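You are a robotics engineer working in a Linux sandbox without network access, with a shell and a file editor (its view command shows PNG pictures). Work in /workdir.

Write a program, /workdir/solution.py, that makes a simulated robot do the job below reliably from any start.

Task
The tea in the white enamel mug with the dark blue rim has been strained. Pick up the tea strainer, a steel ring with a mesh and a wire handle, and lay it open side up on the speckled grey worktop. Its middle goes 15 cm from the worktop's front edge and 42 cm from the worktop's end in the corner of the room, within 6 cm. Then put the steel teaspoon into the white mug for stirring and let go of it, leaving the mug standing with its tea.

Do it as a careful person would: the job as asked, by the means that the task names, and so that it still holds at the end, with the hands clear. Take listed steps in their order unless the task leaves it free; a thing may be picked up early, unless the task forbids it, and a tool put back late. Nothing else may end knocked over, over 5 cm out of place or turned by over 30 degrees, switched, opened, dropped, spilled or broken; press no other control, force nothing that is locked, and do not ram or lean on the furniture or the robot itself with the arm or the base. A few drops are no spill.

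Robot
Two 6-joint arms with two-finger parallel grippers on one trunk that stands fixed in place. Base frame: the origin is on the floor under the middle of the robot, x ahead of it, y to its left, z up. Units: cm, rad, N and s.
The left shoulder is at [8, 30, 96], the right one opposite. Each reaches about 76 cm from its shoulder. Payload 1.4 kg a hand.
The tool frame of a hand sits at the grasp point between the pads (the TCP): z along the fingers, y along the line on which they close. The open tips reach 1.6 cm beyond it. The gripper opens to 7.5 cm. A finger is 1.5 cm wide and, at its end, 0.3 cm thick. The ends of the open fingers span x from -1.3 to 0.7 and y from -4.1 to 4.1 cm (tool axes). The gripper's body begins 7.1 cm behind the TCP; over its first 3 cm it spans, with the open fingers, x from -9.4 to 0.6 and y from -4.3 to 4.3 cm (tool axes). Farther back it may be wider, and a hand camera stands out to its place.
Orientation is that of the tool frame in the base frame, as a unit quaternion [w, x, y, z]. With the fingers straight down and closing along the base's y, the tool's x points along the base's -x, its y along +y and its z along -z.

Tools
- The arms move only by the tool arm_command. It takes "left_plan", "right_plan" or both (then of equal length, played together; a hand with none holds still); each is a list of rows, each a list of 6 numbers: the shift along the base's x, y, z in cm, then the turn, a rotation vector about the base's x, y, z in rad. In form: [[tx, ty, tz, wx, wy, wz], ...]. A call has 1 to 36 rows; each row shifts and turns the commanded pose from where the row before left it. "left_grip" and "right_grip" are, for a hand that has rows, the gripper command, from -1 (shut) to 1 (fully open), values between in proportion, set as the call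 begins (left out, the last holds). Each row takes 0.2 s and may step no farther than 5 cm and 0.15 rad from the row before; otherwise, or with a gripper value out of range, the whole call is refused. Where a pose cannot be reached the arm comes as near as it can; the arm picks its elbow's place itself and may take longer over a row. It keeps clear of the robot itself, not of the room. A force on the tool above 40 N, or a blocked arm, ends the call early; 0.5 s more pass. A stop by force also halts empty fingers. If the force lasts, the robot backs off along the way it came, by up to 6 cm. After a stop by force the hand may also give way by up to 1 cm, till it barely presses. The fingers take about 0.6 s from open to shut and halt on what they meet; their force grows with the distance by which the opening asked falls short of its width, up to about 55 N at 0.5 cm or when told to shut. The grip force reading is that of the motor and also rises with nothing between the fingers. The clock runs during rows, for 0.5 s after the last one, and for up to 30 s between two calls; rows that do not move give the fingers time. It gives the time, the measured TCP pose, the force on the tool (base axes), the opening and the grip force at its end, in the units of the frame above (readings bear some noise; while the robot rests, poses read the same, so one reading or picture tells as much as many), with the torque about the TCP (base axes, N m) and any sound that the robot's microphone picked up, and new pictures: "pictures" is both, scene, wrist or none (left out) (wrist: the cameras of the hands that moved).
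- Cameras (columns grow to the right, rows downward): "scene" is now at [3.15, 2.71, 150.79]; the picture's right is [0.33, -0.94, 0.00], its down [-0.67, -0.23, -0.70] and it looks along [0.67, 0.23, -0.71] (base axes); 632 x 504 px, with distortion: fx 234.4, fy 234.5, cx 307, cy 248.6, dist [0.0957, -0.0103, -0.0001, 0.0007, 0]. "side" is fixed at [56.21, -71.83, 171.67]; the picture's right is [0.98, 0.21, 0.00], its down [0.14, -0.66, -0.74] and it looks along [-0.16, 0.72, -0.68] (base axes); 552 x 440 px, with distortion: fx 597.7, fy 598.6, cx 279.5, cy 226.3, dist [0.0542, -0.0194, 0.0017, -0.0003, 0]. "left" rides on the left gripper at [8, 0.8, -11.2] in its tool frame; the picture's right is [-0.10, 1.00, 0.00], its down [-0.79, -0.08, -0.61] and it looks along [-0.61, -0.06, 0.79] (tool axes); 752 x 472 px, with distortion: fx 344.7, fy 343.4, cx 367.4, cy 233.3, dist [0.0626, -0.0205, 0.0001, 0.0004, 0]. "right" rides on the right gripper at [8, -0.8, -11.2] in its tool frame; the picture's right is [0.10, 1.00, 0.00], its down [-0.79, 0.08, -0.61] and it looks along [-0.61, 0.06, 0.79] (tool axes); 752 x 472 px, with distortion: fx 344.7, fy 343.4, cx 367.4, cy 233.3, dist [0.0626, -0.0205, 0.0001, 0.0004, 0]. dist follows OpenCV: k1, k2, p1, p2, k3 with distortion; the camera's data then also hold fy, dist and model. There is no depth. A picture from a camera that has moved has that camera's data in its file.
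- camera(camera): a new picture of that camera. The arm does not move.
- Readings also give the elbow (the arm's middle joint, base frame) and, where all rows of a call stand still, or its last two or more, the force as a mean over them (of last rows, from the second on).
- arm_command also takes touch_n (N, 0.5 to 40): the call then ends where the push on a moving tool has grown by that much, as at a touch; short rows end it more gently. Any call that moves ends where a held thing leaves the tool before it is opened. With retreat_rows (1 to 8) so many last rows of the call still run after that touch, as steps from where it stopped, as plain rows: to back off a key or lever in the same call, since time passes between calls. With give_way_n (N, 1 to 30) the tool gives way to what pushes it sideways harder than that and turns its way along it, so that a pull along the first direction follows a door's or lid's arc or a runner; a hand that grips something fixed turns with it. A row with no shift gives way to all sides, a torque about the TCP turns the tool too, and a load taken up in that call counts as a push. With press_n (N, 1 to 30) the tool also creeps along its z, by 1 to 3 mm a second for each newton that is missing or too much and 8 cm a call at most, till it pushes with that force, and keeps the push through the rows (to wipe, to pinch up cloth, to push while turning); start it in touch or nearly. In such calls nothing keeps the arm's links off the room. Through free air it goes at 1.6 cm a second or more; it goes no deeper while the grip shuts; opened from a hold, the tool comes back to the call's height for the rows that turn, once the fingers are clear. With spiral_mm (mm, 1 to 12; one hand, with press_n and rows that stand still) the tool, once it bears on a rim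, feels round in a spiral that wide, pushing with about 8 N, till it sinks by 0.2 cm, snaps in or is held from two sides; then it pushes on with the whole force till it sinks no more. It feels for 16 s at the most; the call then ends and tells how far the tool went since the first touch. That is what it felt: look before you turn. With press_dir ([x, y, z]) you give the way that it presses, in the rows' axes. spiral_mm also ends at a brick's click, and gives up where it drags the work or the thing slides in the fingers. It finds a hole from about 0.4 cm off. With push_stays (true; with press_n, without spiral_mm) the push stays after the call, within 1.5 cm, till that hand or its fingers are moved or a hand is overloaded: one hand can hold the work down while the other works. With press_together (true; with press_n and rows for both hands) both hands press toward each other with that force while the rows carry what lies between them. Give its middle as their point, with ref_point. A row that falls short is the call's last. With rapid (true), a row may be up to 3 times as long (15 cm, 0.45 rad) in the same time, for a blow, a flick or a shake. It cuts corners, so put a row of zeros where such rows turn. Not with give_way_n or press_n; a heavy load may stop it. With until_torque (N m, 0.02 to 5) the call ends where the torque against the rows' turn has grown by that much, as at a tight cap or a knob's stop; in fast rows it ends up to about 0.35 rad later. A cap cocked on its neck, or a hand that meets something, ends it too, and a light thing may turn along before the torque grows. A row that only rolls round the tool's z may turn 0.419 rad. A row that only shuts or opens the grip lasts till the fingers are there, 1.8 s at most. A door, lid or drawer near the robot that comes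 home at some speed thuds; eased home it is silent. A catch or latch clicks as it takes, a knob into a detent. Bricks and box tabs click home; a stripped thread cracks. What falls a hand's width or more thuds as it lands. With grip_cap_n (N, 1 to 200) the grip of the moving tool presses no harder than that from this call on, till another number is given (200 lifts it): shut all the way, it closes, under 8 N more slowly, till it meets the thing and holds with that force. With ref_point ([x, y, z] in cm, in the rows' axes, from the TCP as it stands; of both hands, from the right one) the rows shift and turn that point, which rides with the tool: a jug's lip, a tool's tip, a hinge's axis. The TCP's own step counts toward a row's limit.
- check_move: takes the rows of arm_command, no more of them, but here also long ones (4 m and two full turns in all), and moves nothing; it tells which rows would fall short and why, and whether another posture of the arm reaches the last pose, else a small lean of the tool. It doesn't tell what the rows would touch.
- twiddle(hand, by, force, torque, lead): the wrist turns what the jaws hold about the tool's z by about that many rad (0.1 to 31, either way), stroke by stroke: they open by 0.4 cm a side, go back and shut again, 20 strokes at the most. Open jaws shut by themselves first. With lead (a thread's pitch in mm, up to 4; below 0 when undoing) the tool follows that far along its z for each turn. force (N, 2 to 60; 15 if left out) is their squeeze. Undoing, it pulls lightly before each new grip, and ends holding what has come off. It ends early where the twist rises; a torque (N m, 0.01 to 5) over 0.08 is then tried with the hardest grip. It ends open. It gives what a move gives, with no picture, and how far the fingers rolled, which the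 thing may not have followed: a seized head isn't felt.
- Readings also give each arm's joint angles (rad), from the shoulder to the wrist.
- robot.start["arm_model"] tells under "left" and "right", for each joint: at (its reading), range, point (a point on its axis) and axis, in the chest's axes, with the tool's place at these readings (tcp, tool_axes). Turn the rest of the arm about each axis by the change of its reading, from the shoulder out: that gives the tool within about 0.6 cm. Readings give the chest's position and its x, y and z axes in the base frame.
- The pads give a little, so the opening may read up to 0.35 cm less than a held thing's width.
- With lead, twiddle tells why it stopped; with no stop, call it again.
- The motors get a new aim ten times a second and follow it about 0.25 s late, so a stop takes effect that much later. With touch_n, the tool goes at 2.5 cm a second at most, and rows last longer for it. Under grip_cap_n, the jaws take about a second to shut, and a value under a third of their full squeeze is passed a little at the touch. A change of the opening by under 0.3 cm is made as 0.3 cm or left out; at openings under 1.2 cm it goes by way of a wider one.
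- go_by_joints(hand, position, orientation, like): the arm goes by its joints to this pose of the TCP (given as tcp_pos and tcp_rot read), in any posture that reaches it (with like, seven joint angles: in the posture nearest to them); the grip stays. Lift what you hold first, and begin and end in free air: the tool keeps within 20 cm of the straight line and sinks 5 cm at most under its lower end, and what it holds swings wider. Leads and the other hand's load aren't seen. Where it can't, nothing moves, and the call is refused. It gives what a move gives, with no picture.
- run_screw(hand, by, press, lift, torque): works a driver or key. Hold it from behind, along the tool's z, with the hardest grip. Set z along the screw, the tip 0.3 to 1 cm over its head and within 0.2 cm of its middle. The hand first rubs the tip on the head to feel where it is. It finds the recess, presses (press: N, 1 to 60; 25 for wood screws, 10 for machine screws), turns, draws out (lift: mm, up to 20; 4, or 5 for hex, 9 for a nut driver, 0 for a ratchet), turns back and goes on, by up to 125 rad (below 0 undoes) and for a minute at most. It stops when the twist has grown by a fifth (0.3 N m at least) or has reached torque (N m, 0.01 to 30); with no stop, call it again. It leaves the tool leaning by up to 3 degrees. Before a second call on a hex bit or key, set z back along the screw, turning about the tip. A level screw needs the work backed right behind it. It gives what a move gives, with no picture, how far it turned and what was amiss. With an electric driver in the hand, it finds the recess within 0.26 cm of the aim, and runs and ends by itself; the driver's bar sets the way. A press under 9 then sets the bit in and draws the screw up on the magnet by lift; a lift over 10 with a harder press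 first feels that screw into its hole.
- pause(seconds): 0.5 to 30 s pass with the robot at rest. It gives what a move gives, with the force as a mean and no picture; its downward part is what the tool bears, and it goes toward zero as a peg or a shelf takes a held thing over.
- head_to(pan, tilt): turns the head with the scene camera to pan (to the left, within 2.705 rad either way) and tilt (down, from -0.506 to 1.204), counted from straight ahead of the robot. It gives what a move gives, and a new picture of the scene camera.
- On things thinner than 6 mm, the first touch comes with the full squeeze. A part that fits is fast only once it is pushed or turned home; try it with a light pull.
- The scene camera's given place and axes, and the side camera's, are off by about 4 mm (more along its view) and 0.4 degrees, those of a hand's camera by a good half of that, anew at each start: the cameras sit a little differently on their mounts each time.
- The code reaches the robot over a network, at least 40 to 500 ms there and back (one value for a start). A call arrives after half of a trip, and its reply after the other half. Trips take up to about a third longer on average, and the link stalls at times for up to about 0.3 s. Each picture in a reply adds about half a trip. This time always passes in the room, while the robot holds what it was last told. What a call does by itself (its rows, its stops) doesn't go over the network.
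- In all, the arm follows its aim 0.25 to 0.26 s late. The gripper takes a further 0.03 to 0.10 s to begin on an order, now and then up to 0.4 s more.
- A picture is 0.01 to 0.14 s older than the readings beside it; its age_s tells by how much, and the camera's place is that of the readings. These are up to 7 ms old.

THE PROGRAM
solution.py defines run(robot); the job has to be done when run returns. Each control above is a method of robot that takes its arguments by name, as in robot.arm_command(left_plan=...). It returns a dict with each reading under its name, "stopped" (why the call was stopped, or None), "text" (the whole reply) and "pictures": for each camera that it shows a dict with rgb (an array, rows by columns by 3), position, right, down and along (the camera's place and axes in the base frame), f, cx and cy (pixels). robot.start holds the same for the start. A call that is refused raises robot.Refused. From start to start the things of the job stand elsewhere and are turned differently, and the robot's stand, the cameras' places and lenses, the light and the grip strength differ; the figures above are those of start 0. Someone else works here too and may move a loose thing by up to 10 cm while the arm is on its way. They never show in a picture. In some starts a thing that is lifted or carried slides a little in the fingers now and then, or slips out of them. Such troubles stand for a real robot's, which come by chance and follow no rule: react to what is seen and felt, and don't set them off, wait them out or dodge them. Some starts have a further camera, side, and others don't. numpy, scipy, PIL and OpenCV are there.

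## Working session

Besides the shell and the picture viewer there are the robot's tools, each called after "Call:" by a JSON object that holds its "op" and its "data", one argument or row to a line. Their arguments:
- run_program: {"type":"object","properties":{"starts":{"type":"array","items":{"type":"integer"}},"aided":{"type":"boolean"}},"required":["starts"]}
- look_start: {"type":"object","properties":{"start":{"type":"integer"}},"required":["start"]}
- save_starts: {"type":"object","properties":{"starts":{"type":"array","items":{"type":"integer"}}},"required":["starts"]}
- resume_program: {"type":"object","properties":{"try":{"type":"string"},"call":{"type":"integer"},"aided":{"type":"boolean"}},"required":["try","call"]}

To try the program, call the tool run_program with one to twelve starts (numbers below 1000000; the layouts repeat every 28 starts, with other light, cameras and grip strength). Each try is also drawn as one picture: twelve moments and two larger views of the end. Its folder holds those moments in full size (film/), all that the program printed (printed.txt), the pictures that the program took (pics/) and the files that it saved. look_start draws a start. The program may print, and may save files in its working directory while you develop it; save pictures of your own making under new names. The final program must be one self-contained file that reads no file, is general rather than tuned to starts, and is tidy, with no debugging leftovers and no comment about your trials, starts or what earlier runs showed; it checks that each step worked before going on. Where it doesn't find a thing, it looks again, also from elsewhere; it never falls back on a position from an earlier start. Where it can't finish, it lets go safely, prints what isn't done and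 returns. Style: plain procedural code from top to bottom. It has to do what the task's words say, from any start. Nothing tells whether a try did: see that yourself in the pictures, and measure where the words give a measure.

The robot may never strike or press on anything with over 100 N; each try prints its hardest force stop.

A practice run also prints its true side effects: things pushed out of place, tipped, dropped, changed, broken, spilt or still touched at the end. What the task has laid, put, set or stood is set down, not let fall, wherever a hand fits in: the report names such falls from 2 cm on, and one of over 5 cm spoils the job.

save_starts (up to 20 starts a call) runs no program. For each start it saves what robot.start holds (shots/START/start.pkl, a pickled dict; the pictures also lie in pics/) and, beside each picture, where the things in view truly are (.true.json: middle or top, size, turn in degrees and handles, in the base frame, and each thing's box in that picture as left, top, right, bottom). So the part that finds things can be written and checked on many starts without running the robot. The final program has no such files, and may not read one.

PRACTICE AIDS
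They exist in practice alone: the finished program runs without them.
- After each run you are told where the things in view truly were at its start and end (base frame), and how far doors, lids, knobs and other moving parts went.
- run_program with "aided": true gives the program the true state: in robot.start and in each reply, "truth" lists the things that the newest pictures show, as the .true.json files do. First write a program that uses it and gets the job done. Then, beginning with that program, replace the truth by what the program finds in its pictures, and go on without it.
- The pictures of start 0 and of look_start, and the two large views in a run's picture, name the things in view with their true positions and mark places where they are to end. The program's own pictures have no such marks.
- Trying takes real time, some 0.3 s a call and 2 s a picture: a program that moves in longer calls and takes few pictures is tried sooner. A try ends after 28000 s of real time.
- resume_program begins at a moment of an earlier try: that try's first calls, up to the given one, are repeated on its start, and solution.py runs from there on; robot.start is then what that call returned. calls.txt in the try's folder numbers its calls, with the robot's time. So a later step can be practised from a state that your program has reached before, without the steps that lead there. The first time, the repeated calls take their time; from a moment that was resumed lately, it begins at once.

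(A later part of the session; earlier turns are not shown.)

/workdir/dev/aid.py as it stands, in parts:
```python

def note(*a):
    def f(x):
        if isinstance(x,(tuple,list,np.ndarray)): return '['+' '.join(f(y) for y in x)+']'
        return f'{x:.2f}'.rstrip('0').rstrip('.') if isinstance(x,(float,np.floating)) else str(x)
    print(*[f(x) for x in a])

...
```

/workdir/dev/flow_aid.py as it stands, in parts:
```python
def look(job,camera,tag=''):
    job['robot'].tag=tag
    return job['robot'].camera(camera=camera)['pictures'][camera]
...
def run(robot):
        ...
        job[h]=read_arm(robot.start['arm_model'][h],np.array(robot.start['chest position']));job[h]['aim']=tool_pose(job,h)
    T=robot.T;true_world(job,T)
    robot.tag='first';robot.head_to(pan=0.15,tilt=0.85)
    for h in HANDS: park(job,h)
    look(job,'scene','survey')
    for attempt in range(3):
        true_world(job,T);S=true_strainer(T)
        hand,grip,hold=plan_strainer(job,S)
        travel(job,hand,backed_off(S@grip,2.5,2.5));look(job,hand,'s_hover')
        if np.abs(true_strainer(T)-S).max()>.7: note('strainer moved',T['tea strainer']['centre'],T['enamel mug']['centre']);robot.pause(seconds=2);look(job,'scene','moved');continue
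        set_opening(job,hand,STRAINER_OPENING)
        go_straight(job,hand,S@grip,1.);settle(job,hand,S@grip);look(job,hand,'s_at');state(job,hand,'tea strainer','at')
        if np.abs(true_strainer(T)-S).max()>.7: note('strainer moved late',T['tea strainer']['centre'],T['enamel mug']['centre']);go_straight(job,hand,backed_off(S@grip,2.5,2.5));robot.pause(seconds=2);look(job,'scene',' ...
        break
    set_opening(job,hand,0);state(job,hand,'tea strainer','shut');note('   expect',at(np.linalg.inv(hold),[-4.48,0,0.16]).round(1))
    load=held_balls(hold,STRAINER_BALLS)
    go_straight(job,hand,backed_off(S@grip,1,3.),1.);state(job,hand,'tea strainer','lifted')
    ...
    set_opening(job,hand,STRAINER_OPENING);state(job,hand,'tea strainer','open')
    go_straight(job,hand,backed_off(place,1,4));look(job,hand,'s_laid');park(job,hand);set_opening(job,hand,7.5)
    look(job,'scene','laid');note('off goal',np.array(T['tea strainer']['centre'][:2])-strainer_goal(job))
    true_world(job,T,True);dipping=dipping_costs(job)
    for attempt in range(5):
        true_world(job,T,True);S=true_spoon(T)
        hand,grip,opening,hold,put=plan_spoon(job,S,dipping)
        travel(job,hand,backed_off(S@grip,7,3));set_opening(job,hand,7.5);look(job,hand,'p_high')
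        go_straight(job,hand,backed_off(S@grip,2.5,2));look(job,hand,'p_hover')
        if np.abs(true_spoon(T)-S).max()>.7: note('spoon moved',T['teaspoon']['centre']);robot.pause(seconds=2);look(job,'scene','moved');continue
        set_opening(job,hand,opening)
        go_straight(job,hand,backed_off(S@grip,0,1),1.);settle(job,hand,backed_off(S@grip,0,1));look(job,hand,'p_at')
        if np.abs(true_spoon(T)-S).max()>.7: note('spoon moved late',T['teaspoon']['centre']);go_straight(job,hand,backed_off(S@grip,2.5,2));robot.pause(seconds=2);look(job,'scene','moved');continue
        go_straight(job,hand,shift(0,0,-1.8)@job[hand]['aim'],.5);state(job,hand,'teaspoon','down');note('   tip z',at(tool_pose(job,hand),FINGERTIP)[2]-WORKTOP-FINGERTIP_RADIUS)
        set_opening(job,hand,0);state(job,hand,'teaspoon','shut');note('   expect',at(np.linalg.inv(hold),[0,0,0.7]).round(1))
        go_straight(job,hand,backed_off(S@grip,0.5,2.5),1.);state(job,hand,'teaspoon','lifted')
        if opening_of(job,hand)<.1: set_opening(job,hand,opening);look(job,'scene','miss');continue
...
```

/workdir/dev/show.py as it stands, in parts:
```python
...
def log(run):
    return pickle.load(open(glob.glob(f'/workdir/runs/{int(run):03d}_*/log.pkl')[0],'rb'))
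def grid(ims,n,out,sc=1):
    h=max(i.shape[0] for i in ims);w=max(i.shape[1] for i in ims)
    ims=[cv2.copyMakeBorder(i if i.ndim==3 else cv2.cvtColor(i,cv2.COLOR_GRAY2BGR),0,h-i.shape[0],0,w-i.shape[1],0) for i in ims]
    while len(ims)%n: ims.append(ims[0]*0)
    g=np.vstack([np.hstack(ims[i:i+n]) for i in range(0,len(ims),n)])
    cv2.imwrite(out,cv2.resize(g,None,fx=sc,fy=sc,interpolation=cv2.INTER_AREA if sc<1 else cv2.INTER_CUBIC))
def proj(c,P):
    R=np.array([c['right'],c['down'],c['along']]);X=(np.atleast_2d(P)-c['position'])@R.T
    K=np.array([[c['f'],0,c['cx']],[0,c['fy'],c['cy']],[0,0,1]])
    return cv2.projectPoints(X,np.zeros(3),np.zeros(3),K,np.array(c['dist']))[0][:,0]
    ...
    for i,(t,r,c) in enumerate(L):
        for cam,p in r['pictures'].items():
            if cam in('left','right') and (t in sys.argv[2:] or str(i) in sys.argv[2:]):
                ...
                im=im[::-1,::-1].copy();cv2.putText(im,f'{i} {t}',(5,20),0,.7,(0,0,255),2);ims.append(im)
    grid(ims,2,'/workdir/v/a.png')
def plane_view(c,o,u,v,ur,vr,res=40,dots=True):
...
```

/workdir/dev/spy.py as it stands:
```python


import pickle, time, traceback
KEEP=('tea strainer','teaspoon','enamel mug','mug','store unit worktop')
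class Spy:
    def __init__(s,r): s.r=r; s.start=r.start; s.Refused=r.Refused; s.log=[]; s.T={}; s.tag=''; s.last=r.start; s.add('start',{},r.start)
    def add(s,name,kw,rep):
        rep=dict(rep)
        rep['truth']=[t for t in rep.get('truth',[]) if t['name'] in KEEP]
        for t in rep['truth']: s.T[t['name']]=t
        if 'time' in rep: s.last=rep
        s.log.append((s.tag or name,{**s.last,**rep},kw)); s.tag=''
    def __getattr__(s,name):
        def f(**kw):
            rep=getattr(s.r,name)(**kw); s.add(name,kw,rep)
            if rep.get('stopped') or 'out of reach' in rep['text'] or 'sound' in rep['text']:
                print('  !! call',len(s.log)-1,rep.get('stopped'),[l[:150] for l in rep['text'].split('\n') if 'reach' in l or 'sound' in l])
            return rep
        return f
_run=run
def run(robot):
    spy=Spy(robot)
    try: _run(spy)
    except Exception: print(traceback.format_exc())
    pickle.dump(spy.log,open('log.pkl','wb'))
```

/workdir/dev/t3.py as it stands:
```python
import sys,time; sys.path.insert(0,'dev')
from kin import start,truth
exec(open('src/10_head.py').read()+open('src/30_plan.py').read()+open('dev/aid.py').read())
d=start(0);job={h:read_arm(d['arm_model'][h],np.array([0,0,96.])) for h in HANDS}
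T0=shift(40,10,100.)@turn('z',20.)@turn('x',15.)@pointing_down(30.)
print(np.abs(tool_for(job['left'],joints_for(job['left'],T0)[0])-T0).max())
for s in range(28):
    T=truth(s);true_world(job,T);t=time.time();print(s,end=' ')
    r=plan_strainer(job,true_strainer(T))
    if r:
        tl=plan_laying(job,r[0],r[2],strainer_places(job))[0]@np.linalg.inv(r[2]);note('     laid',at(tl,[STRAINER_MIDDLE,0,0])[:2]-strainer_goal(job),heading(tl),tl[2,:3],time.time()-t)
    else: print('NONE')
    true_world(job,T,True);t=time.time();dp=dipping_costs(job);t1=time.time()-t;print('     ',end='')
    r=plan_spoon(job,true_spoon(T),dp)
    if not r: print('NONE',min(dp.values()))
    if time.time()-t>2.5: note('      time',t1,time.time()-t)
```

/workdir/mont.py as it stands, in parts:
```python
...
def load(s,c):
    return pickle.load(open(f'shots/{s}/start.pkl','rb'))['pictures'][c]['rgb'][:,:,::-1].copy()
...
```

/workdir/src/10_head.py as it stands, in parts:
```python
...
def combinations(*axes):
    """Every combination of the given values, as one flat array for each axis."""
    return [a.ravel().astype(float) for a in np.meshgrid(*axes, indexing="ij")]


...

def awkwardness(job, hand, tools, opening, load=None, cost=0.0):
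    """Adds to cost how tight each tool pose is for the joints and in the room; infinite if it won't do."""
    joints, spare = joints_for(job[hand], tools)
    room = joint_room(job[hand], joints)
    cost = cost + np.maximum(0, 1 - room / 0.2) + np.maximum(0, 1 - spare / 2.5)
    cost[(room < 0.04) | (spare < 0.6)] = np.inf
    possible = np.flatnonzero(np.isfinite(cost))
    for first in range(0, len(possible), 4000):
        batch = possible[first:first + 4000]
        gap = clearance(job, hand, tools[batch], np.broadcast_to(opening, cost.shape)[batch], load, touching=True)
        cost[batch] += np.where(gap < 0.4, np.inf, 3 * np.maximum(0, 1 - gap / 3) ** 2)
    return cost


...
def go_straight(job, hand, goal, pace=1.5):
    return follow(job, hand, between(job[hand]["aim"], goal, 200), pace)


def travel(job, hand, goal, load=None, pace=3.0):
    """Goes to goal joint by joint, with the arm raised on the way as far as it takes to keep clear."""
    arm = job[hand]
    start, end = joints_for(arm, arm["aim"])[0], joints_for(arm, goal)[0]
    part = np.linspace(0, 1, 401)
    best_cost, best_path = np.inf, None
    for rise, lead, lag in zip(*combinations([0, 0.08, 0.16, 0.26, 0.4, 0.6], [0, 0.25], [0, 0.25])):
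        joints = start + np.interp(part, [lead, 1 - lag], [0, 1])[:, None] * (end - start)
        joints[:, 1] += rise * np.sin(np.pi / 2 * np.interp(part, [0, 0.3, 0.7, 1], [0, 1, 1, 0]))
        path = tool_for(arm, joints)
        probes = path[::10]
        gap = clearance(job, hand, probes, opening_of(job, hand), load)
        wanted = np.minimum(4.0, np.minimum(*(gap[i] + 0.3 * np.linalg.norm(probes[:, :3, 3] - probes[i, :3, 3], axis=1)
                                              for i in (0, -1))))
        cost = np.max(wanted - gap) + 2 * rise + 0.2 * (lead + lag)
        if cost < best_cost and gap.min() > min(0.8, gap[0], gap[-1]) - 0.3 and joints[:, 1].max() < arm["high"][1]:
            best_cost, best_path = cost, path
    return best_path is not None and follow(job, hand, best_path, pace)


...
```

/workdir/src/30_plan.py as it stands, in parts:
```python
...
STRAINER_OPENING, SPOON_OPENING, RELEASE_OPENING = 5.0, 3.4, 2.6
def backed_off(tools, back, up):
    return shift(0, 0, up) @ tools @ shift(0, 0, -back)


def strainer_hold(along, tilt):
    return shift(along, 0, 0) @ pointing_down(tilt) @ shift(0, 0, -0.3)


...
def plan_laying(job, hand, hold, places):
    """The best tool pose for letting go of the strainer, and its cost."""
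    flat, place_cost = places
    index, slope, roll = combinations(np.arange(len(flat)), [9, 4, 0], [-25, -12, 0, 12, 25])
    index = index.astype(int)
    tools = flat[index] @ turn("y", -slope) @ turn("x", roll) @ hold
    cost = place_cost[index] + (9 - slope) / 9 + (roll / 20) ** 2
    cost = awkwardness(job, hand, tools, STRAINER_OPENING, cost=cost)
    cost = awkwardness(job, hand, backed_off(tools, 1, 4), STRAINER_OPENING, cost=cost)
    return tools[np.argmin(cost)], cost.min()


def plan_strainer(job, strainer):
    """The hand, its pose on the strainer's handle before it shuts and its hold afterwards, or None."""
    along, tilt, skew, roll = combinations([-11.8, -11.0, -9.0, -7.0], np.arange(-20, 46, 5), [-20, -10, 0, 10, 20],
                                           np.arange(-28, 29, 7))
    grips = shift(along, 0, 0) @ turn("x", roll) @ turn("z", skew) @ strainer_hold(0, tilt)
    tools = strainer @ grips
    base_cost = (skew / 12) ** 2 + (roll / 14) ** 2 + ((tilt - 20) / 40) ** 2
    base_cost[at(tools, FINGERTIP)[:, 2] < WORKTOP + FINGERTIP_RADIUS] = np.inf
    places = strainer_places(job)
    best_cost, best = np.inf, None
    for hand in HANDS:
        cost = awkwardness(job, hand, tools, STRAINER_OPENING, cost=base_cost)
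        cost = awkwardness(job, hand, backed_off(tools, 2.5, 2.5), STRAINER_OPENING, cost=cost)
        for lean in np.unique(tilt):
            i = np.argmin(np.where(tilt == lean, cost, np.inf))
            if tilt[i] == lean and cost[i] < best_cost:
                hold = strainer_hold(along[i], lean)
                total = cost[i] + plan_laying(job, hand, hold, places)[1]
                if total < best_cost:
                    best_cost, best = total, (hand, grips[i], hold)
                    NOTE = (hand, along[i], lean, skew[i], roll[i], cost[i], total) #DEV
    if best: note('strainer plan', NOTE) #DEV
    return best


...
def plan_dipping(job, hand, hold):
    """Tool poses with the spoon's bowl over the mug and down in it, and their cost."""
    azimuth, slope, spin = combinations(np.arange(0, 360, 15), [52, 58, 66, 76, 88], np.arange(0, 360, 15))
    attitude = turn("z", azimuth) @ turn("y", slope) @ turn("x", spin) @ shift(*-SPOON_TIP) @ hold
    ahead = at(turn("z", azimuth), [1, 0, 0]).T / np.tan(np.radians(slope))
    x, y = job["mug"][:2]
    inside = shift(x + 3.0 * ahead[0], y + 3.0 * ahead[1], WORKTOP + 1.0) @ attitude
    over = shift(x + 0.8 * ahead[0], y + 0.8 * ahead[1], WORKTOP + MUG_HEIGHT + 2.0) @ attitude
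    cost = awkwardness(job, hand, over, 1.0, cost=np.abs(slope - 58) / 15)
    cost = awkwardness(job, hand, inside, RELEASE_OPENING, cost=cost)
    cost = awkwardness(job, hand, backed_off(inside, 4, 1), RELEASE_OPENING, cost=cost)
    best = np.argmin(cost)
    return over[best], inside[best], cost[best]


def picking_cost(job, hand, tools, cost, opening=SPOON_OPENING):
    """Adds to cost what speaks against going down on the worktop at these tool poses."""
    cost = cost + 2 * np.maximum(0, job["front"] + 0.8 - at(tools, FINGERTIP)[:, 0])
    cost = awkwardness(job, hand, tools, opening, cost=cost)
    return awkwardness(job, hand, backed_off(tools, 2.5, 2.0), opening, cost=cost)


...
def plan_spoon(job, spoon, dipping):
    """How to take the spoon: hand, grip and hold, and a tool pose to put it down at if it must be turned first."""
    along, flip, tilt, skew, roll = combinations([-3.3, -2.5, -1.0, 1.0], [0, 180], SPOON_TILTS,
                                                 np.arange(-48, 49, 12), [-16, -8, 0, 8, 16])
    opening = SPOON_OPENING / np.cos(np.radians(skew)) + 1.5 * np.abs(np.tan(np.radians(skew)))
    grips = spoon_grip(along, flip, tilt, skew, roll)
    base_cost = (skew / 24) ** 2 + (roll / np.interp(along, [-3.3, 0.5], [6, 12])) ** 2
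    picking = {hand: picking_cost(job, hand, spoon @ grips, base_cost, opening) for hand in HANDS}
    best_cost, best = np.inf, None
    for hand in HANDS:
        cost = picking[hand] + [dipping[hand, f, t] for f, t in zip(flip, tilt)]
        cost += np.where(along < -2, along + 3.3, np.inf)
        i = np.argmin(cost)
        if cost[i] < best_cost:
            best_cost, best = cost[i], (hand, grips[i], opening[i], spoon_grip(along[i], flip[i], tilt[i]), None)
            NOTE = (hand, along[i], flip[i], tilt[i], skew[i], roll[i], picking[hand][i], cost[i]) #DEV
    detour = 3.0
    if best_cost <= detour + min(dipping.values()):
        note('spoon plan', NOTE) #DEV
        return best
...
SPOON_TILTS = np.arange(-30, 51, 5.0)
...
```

Call:
{"op": "run_program", "data": {
  "starts": [3,1],
  "aided": true
}}

```text
start 3: the program ran to its end; ended at 72 s after 51 calls; force stops 0; side effects: mug tipped; spilled 107 ml or g; spilled 13 ml, which were soaked up; mug was pushed out of place; something was spilt; picture: runs/005_start3/film.png
truly, at the start (base frame, cm): tea strainer middle [44.7, 3.3, 100.7], turned -90.0 degrees; store unit worktop top [63.4, -8.0, 91.0], turned -90.0 degrees; teaspoon middle [48.6, -10.3, 91.7], turned 18.0 degrees; enamel mug middle [45.0, 1.5, 95.0], turned -80.0 degrees; mug middle [51.1, 32.3, 95.7], turned -90.0 degrees; marker pen middle [45.0, -50.0, 91.9], turned -20.0 degrees; folded cleaning cloth middle [48.0, -30.0, 91.3], its own corners [[39.9, -21.8, 91.1], [39.8, -22.5, 91.3], [40.3, -22.4, 91.4], [40.6, -22.1, 91.6]], 26% lying open; batch card middle [46.0, -65.0, 91.0], its own corners [[41.8, -58.9, 91.0], [42.7, -71.6, 91.0], [50.2, -71.1, 91.0], [49.3, -58.4, 91.0]], 100% lying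 open; kettle switch middle [60.3, 38.3, 94.8], turned to 0.0 degrees (shut 0.0, open 14.0); top store unit drawer middle [57.2, 35.7, 77.9], slid to 0.0 (shut 0.0, open 47.5); labelled sachet middle [63.0, -40.0, 91.4]; kettle middle [70.0, 40.7, 102.4], turned -90.0 degrees; right store unit cupboard drawer middle [57.2, -54.1, 77.9], slid to 0.0 (shut 0.0, open 47.5); kettle lid middle [70.1, 43.5, 112.5], turned to -0.0 degrees (shut 0.0, open 82.0); kettle base middle [70.0, 43.8, 92.1], turned -90.0 degrees; labelled sachet middle [63.0, -27.0, 91.4]
truly, at the end (base frame, cm): tea strainer middle [48.0, 20.2, 93.4], turned 0.0 degrees; store unit worktop top [63.4, -8.0, 91.0], turned -90.0 degrees; teaspoon middle [48.9, -1.4, 91.7], turned 60.0 degrees; enamel mug middle [34.6, -3.7, 3.5], turned -80.0 degrees; folded cleaning cloth middle [48.0, -30.0, 91.3], its own corners [[39.9, -21.8, 91.1], [39.8, -22.5, 91.3], [40.3, -22.4, 91.4], [40.6, -22.1, 91.6]], 26% lying open; mug middle [51.1, 32.3, 95.7], turned -90.0 degrees; marker pen middle [45.0, -50.0, 91.9], turned -20.0 degrees; kettle switch middle [60.3, 38.3, 94.8], turned to 0.0 degrees (shut 0.0, open 14.0); labelled sachet middle [63.0, -27.0, 91.4]; labelled sachet middle [63.0, -40.0, 91.4]; batch card middle [46.0, -65.0, 91.0], its own corners [[41.8, -58.9, 91.0], [42.7, -71.6, 91.0], [50.2, -71.1, 91.0], [49.3, -58.4, 91.0]], 100% lying open; top store unit drawer middle [57.2, 35.7, 77.9], slid to 0.0 (shut 0.0, open 47.5)
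truly, parts that move: kettle switch turns from 0 (shut) to 14 (open) degrees: 0 at the start, 0 to 0 on the way, 0 at the end; top store unit drawer slides from 0 (shut) to 475 (open) mm: 0 at the start, 0 to 0 on the way, 0 at the end; right store unit cupboard drawer slides from 0 (shut) to 475 (open) mm: 0 at the start, 0 to 0 on the way, 0 at the end; kettle lid turns from 0 (shut) to 82 (open) degrees: -0 at the start, -0 to -0 on the way, -0 at the end; left store unit cupboard drawer slides from 0 (shut) to 475 (open) mm: 0 at the start, 0 to 0 on the way, 0 at the end; second store unit drawer slides from 0 (shut) to 475 (open) mm: 0 at the start, 0 to 0 on the way, 0 at the end
strainer plan [left -11.8 25 0 0 0.11 0.31]
  9 at open 5 0 Fz 1 miss [0 0.1 -0.2] thing [44.7 3.3 100.7] -90 8 in tool [-6.9 -0 3.2]
  10 shut open 1.68 55.7 Fz 0.7 miss [-0.1 0.1 -0.2] thing [44.7 3.3 100.7] -90 8 in tool [-6.9 0.1 3.2]
   expect [-6.7 0 3.2]
  11 lifted open 1.68 55 Fz -2.6 miss [-0.2 -0.2 -0] thing [44.4 3.5 104.6] -91 8 in tool [-7.1 -0 3.3]
  14 over open 1.68 55 Fz 2.6 miss [-0.2 0.1 0.2] thing [47.7 20.5 98] 0 8 in tool [-7.1 0.5 4.1]
  15 down open 1.68 55.3 Fz 3.8 miss [0.1 -0.1 0.8] thing [48.5 20.2 94] 0 7 in tool [-7.1 0.3 4]
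  16 open open 4.96 0 Fz 2.4 miss [0.1 0.5 1] thing [48 20.2 93.4] 0 3 in tool [-6.3 -0.3 4.4]
off goal [-0.4 0.2]
spoon plan [right -3.3 0 30 0 0 0 1.25]
spoon moved [46.6 -1.8 91.7]
spoon plan [right -2.5 0 50 48 0 7.04 9.3]
  38 down open 6.76 0 Fz 9.5 miss [0.1 0 2.2] thing [46.6 -1.8 91.7] 18 13 in tool [-0.2 -1.8 2.8]
   tip z 0.93
  39 shut open 1.2 55.5 Fz 6.2 miss [0.6 0.4 2.1] thing [47.6 -0.6 91.7] 40 13 in tool [-0.7 -1.9 3.6]
   expect [-1.6 0 3]
  40 lifted open 1.2 54.9 Fz -3.9 miss [-0.6 -0.3 -1.6] thing [46.4 -1.3 91.7] 39 13 in tool [-1.1 -1.9 4]
  43 over open 1.12 55 Fz -5.9 miss [-0.1 -0.2 -0.6] thing [46.4 -1.3 91.7] 39 13 in tool [-14.6 -1.7 12.4]
  45 in open 1.12 54.8 Fz 7.3 miss [-0.1 0.5 2.5] thing [46.5 0.2 91.7] 35 18 in tool [-11.1 -1.1 7.4]
  46 open open 2.6 0.1 Fz 1.7 miss [0.2 0.1 1.1] thing [48.7 -1.3 91.7] 56 18 in tool [-11.3 1.1 6.1]
  51 end open 7.52 0.1 Fz 3.3 miss [0.3 0.1 0.1] thing [48.9 -1.4 91.7] 60 5 in tool [-10.7 35.1 18.9]

start 1: the program ran to its end; ended at 87 s after 47 calls; force stops 0; side effects: none; picture: runs/005_start1/film.png
truly, at the start (base frame, cm): tea strainer middle [51.2, 10.8, 100.7], turned -90.0 degrees; store unit worktop top [78.4, -3.0, 91.0], turned -90.0 degrees; teaspoon middle [56.6, -4.4, 91.7], turned 14.0 degrees; enamel mug middle [51.5, 9.0, 95.0], turned -80.0 degrees; mug middle [57.5, 39.7, 95.7], turned -90.0 degrees; folded cleaning cloth middle [63.0, -25.0, 91.3], its own corners [[54.9, -16.8, 91.1], [54.8, -17.5, 91.3], [55.3, -17.4, 91.4], [55.6, -17.1, 91.6]], 26% lying open; marker pen middle [60.0, -45.0, 91.9], turned -20.0 degrees; top store unit drawer middle [72.2, 40.7, 77.9], slid to 0.0 (shut 0.0, open 47.5); batch card middle [61.0, -60.0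, 91.0], its own corners [[56.8, -53.9, 91.0], [57.7, -66.6, 91.0], [65.2, -66.1, 91.0], [64.3, -53.4, 91.0]], 100% lying open; kettle switch middle [75.3, 43.3, 94.8], turned to 0.0 degrees (shut 0.0, open 14.0); labelled sachet middle [78.0, -35.0, 91.4]; right store unit cupboard drawer middle [72.2, -49.1, 77.9], slid to 0.0 (shut 0.0, open 47.5); labelled sachet middle [78.0, -22.0, 91.4]; second store unit drawer middle [72.2, 40.7, 63.5], slid to 0.0 (shut 0.0, open 47.5); left store unit cupboard drawer middle [72.2, -5.4, 77.9], slid to 0.0 (shut 0.0, open 47.5)
truly, at the end (base frame, cm): tea strainer middle [63.0, 24.9, 93.4], turned -1.0 degrees; store unit worktop top [78.4, -3.0, 91.0], turned -90.0 degrees; teaspoon middle [49.0, 9.7, 97.1], turned 14.0 degrees; enamel mug middle [51.5, 9.0, 95.0], turned -80.0 degrees; mug middle [57.5, 39.7, 95.7], turned -90.0 degrees; marker pen middle [60.0, -45.0, 91.9], turned -20.0 degrees; folded cleaning cloth middle [63.0, -25.0, 91.3], its own corners [[54.9, -16.8, 91.1], [54.8, -17.5, 91.3], [55.3, -17.4, 91.4], [55.6, -17.1, 91.6]], 26% lying open
truly, parts that move: top store unit drawer slides from 0 (shut) to 475 (open) mm: 0 at the start, 0 to 0 on the way, 0 at the end; kettle switch turns from 0 (shut) to 14 (open) degrees: 0 at the start, 0 to 0 on the way, 0 at the end; right store unit cupboard drawer slides from 0 (shut) to 475 (open) mm: 0 at the start, 0 to 0 on the way, 0 at the end; second store unit drawer slides from 0 (shut) to 475 (open) mm: 0 at the start, 0 to 0 on the way, 0 at the end; left store unit cupboard drawer slides from 0 (shut) to 475 (open) mm: 0 at the start, 0 to 0 on the way, 0 at the end; kettle lid turns from 0 (shut) to 82 (open) degrees: -0 at the start, -0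 to -0 on the way, -0 at the end
strainer plan [left -11.8 30 0 7 0.71 0.9]
  11 at open 5.01 0.1 Fz -2 miss [-0.1 0.1 -0.6] thing [51.2 10.8 100.7] -90 8 in tool [-6.6 0.1 3.7]
  12 shut open 1.71 56.5 Fz -0.1 miss [-0 0.1 -0.4] thing [51.4 10.8 100.8] -89 8 in tool [-6.4 0.2 3.8]
   expect [-6.4 0 3.8]
  13 lifted open 1.71 56.1 Fz -3 miss [-0.1 -0.1 0] thing [51.1 11.1 104.4] -89 8 in tool [-6.7 0.1 4.1]
  16 over open 1.71 56.5 Fz 2.3 miss [-0 0 0.4] thing [62.5 25.3 97.6] -2 9 in tool [-6.1 0.3 5]
  17 down open 1.71 56 Fz 1.5 miss [0.3 -0 1.2] thing [63.4 25.2 93.8] -2 8 in tool [-6.2 0.2 4.9]
  18 open open 4.98 0.1 Fz 3.2 miss [0.3 -0.3 1.1] thing [63 24.9 93.4] -1 3 in tool [-5.6 0.2 4.9]
off goal [-0.4 -0.1]
spoon plan [left -3.3 0 50 -12 0 0.25 1.71]
  34 down open 3.78 0.1 Fz 9.8 miss [0 -0.3 2.6] thing [56.6 -4.4 91.7] 14 0 in tool [-0.9 0.9 4.2]
   tip z 1.21
  35 shut open 0.6 55.4 Fz 3.2 miss [0.3 -0.8 2.6] thing [57 -5 91.9] 5 23 in tool [-1.1 0.9 4.1]
   expect [-2.1 0 3.6]
  36 lifted open 0.6 56.4 Fz -1.8 miss [-0 0 0.1] thing [56.1 -4.1 93.4] 5 27 in tool [-1 1 4.3]
  39 over open 0.6 56.3 Fz 3.3 miss [0.1 0.2 -0] thing [49.4 10.7 107.2] 10 115 in tool [-1.8 -0.1 4.4]
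  41 in open 0.6 56.4 Fz 1.4 miss [-0.1 -0.2 0.4] thing [50.1 10.5 98.5] 7 115 in tool [-1.9 -0.2 4.3]
  42 open open 2.58 0.1 Fz 0.5 miss [-0 -0.2 0.1] thing [49 9.7 97.1] 14 126 in tool [-3.6 -0.6 3.6]
  47 end open 7.5 0 Fz 2.5 miss [0.2 0 0.3] thing [49 9.7 97.1] 14 126 in tool [-14.8 -26.9 14.7]
```

```bash
cd /workdir && cat > dev/pics.py <<'E'
import sys,glob,pickle; sys.path.insert(0,'/workdir/dev')
from show import grid,proj
import cv2,numpy as np
# usage: pics.py cols scale run:start:tag,tag ...
ims=[]
for a in sys.argv[3:]:
    run,st,tags=a.split(':');tags=tags.split(',')
    L=pickle.load(open(f'/workdir/runs/{int(run):03d}_start{st}/log.pkl','rb'))
    for i,(t,r,c) in enumerate(L):
        for cam,p in r['pictures'].items():
            if t in tags or str(i) in tags or t+'/'+cam in tags:
                im=p['rgb'][:,:,::-1].copy()
                if cam in('left','right'): im=im[::-1,::-1].copy()
                else:
                    u=proj(p,[52,3,95.])[0];im=cv2.resize(cv2.getRectSubPix(im,(251,157),tuple(map(float,u))),None,fx=3,fy=3,interpolation=cv2.INTER_CUBIC)
                cv2.putText(im,f'{st}: {i} {t}',(5,25),0,.9,(0,0,255),2);ims.append(im)
grid(ims,int(sys.argv[1]),'/workdir/v/a.png',float(sys.argv[2]))
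E
python3 dev/pics.py 3 0.7 5:3:s_at,s_held/left,p_at,p_over/right 5:1:p_at,p_over,p_done,done
```

```text
(no output)
```

View /workdir/v/a.png

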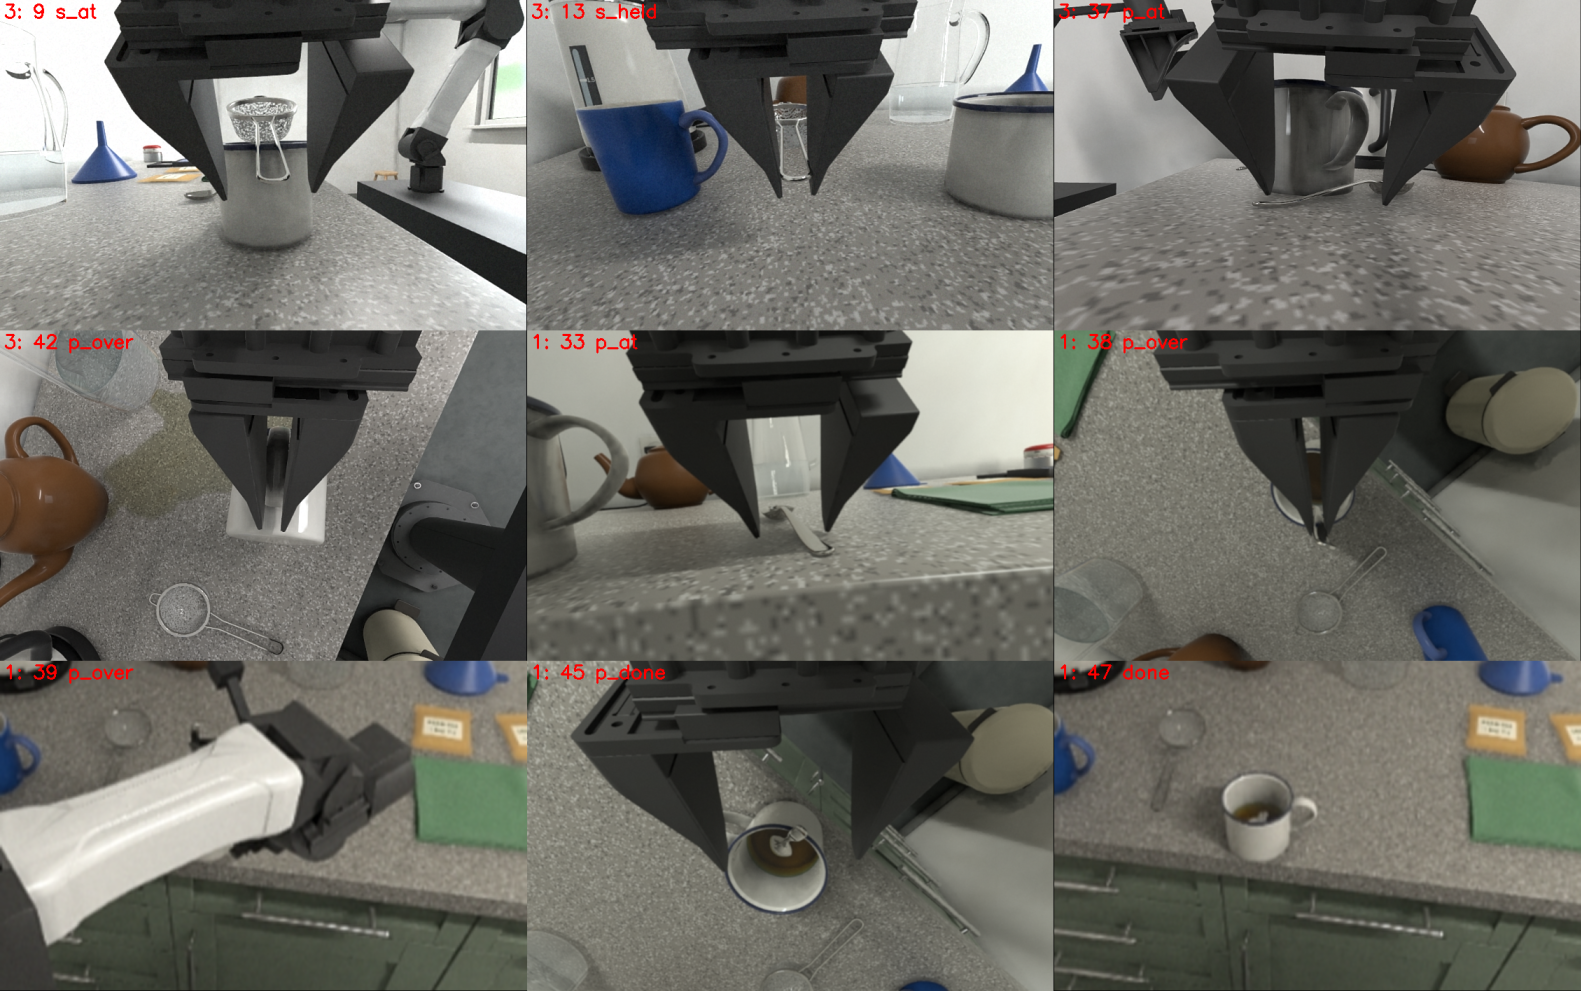

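```bash
cd /workdir && python3 - <<'E'
p='src/30_plan.py';s=open(p).read()
s=s.replace('''    along, flip, tilt, skew, roll = combinations([-3.3, -2.5, -1.0, 1.0], [0, 180], SPOON_TILTS,
                                                 np.arange(-48, 49, 12), [-16, -8, 0, 8, 16])
    opening = SPOON_OPENING / np''','''    along, flip, tilt, skew, roll, width = combinations([-5.8, -4.4, -3.3, -2.5, -1.0, 1.0], [0, 180], SPOON_TILTS,
                                                        np.arange(-48, 49, 12), [-16, -8, 0, 8, 16], [SPOON_OPENING, 2.3])
    opening = width / np''')
s=s.replace("[6, 12])) ** 2\n","[6, 12])) ** 2 + SPOON_OPENING - width\n    base_cost += np.maximum(0, -3.3 - along)\n")
s=s.replace("cost += np.where(along < -2, along + 3.3, np.inf)","cost += np.where(along < -2, np.maximum(0, along + 3.3), np.inf)")
s=s.replace('''    cost = awkwardness(job, hand, tools, opening, cost=cost)
    return awk''','''    cost = gripping_cost(job, hand, tools, opening, cost)
    return awk''')
s=s.replace('''        cost = awkwardness(job, hand, tools, STRAINER_OPENING, cost=base_cost)''','''        cost = gripping_cost(job, hand, tools, STRAINER_OPENING, base_cost)''')
s=s.replace('''def strainer_hold(''','''def gripping_cost(job, hand, tools, opening, cost):
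    """Like awkwardness, for the whole way of the fingers from opening to shut."""
    worst = np.zeros(len(tools))
    for part in (1.0, 0.5, 0.0):
        worst = np.maximum(worst, awkwardness(job, hand, tools, part * opening, np.where(np.isfinite(worst), cost, np.inf)))
    return worst


def strainer_hold(''')
s=s.replace("cost=cost)","cost)").replace("1.0, cost=np.abs","1.0, np.abs")
open(p,'w').write(s)
p='src/10_head.py';s=open(p).read()
s=s.replace("def awkwardness(job, hand, tools, opening, load=None, cost=0.0):","def awkwardness(job, hand, tools, opening, cost):").replace("[batch], load, touching=True)","[batch], touching=True)")
open(p,'w').write(s)
p='dev/aid.py';s=open(p).read()
s=s.replace("    print(*[f(x) for x in a])","    print(*[f(x) for x in a],file=NOTES,flush=True)").replace("def note(","import sys\nNOTES=sys.stdout\ndef note(")
open(p,'w').write(s)
p='dev/spy.py';s=open(p).read()
s=s.replace("    spy=Spy(robot)","    global NOTES\n    NOTES=open('notes.txt','w')\n    spy=Spy(robot)").replace("print('  !! call'","note('  !! call'")
open(p,'w').write(s)
p='dev/flow_aid.py';s=open(p).read()
s=s.replace("travel(job,hand,backed_off(S@grip,2.5,2.5));look(job,hand,'s_hover')","high=backed_off(S@grip,7,2);travel(job,hand,high);look(job,hand,'s_high');travel(job,hand,backed_off(S@grip,2.5,2.5));look(job,hand,'s_hover')")
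s=s.replace("go_straight(job,hand,backed_off(S@grip,2.5,2));look(job,hand,'p_hover')","travel(job,hand,backed_off(S@grip,2.5,2));look(job,hand,'p_hover')")
open(p,'w').write(s)
p='src/10_head.py';s=open(p).read()
s=s.replace('''    part = np.linspace(0, 1, 401)''','''    end = np.clip(end, arm["low"] + 0.01, arm["high"] - 0.01)
    part = np.linspace(0, 1, 401)''')
open(p,'w').write(s)
E
cat src/10_head.py src/30_plan.py dev/aid.py dev/flow_aid.py dev/spy.py > solution.py; python3 dev/t3.py | grep -v -e laid -e strainer -e time| awk 'NR>1' | grep -n -e NONE -e ' to '
```

```text
12:     spoon plan [right 1 180 40 0 8 0.45 to 43.4 14 -90 15 1.37 5.45]
18:     spoon plan [right -1 180 35 0 -16 3.9 to 60.4 -10 -60 30 5.8 15.93]
27:     spoon plan [right -3.3 180 40 48 -8 7.85 to 43.4 16 -90 15 1.46 12.85]
```

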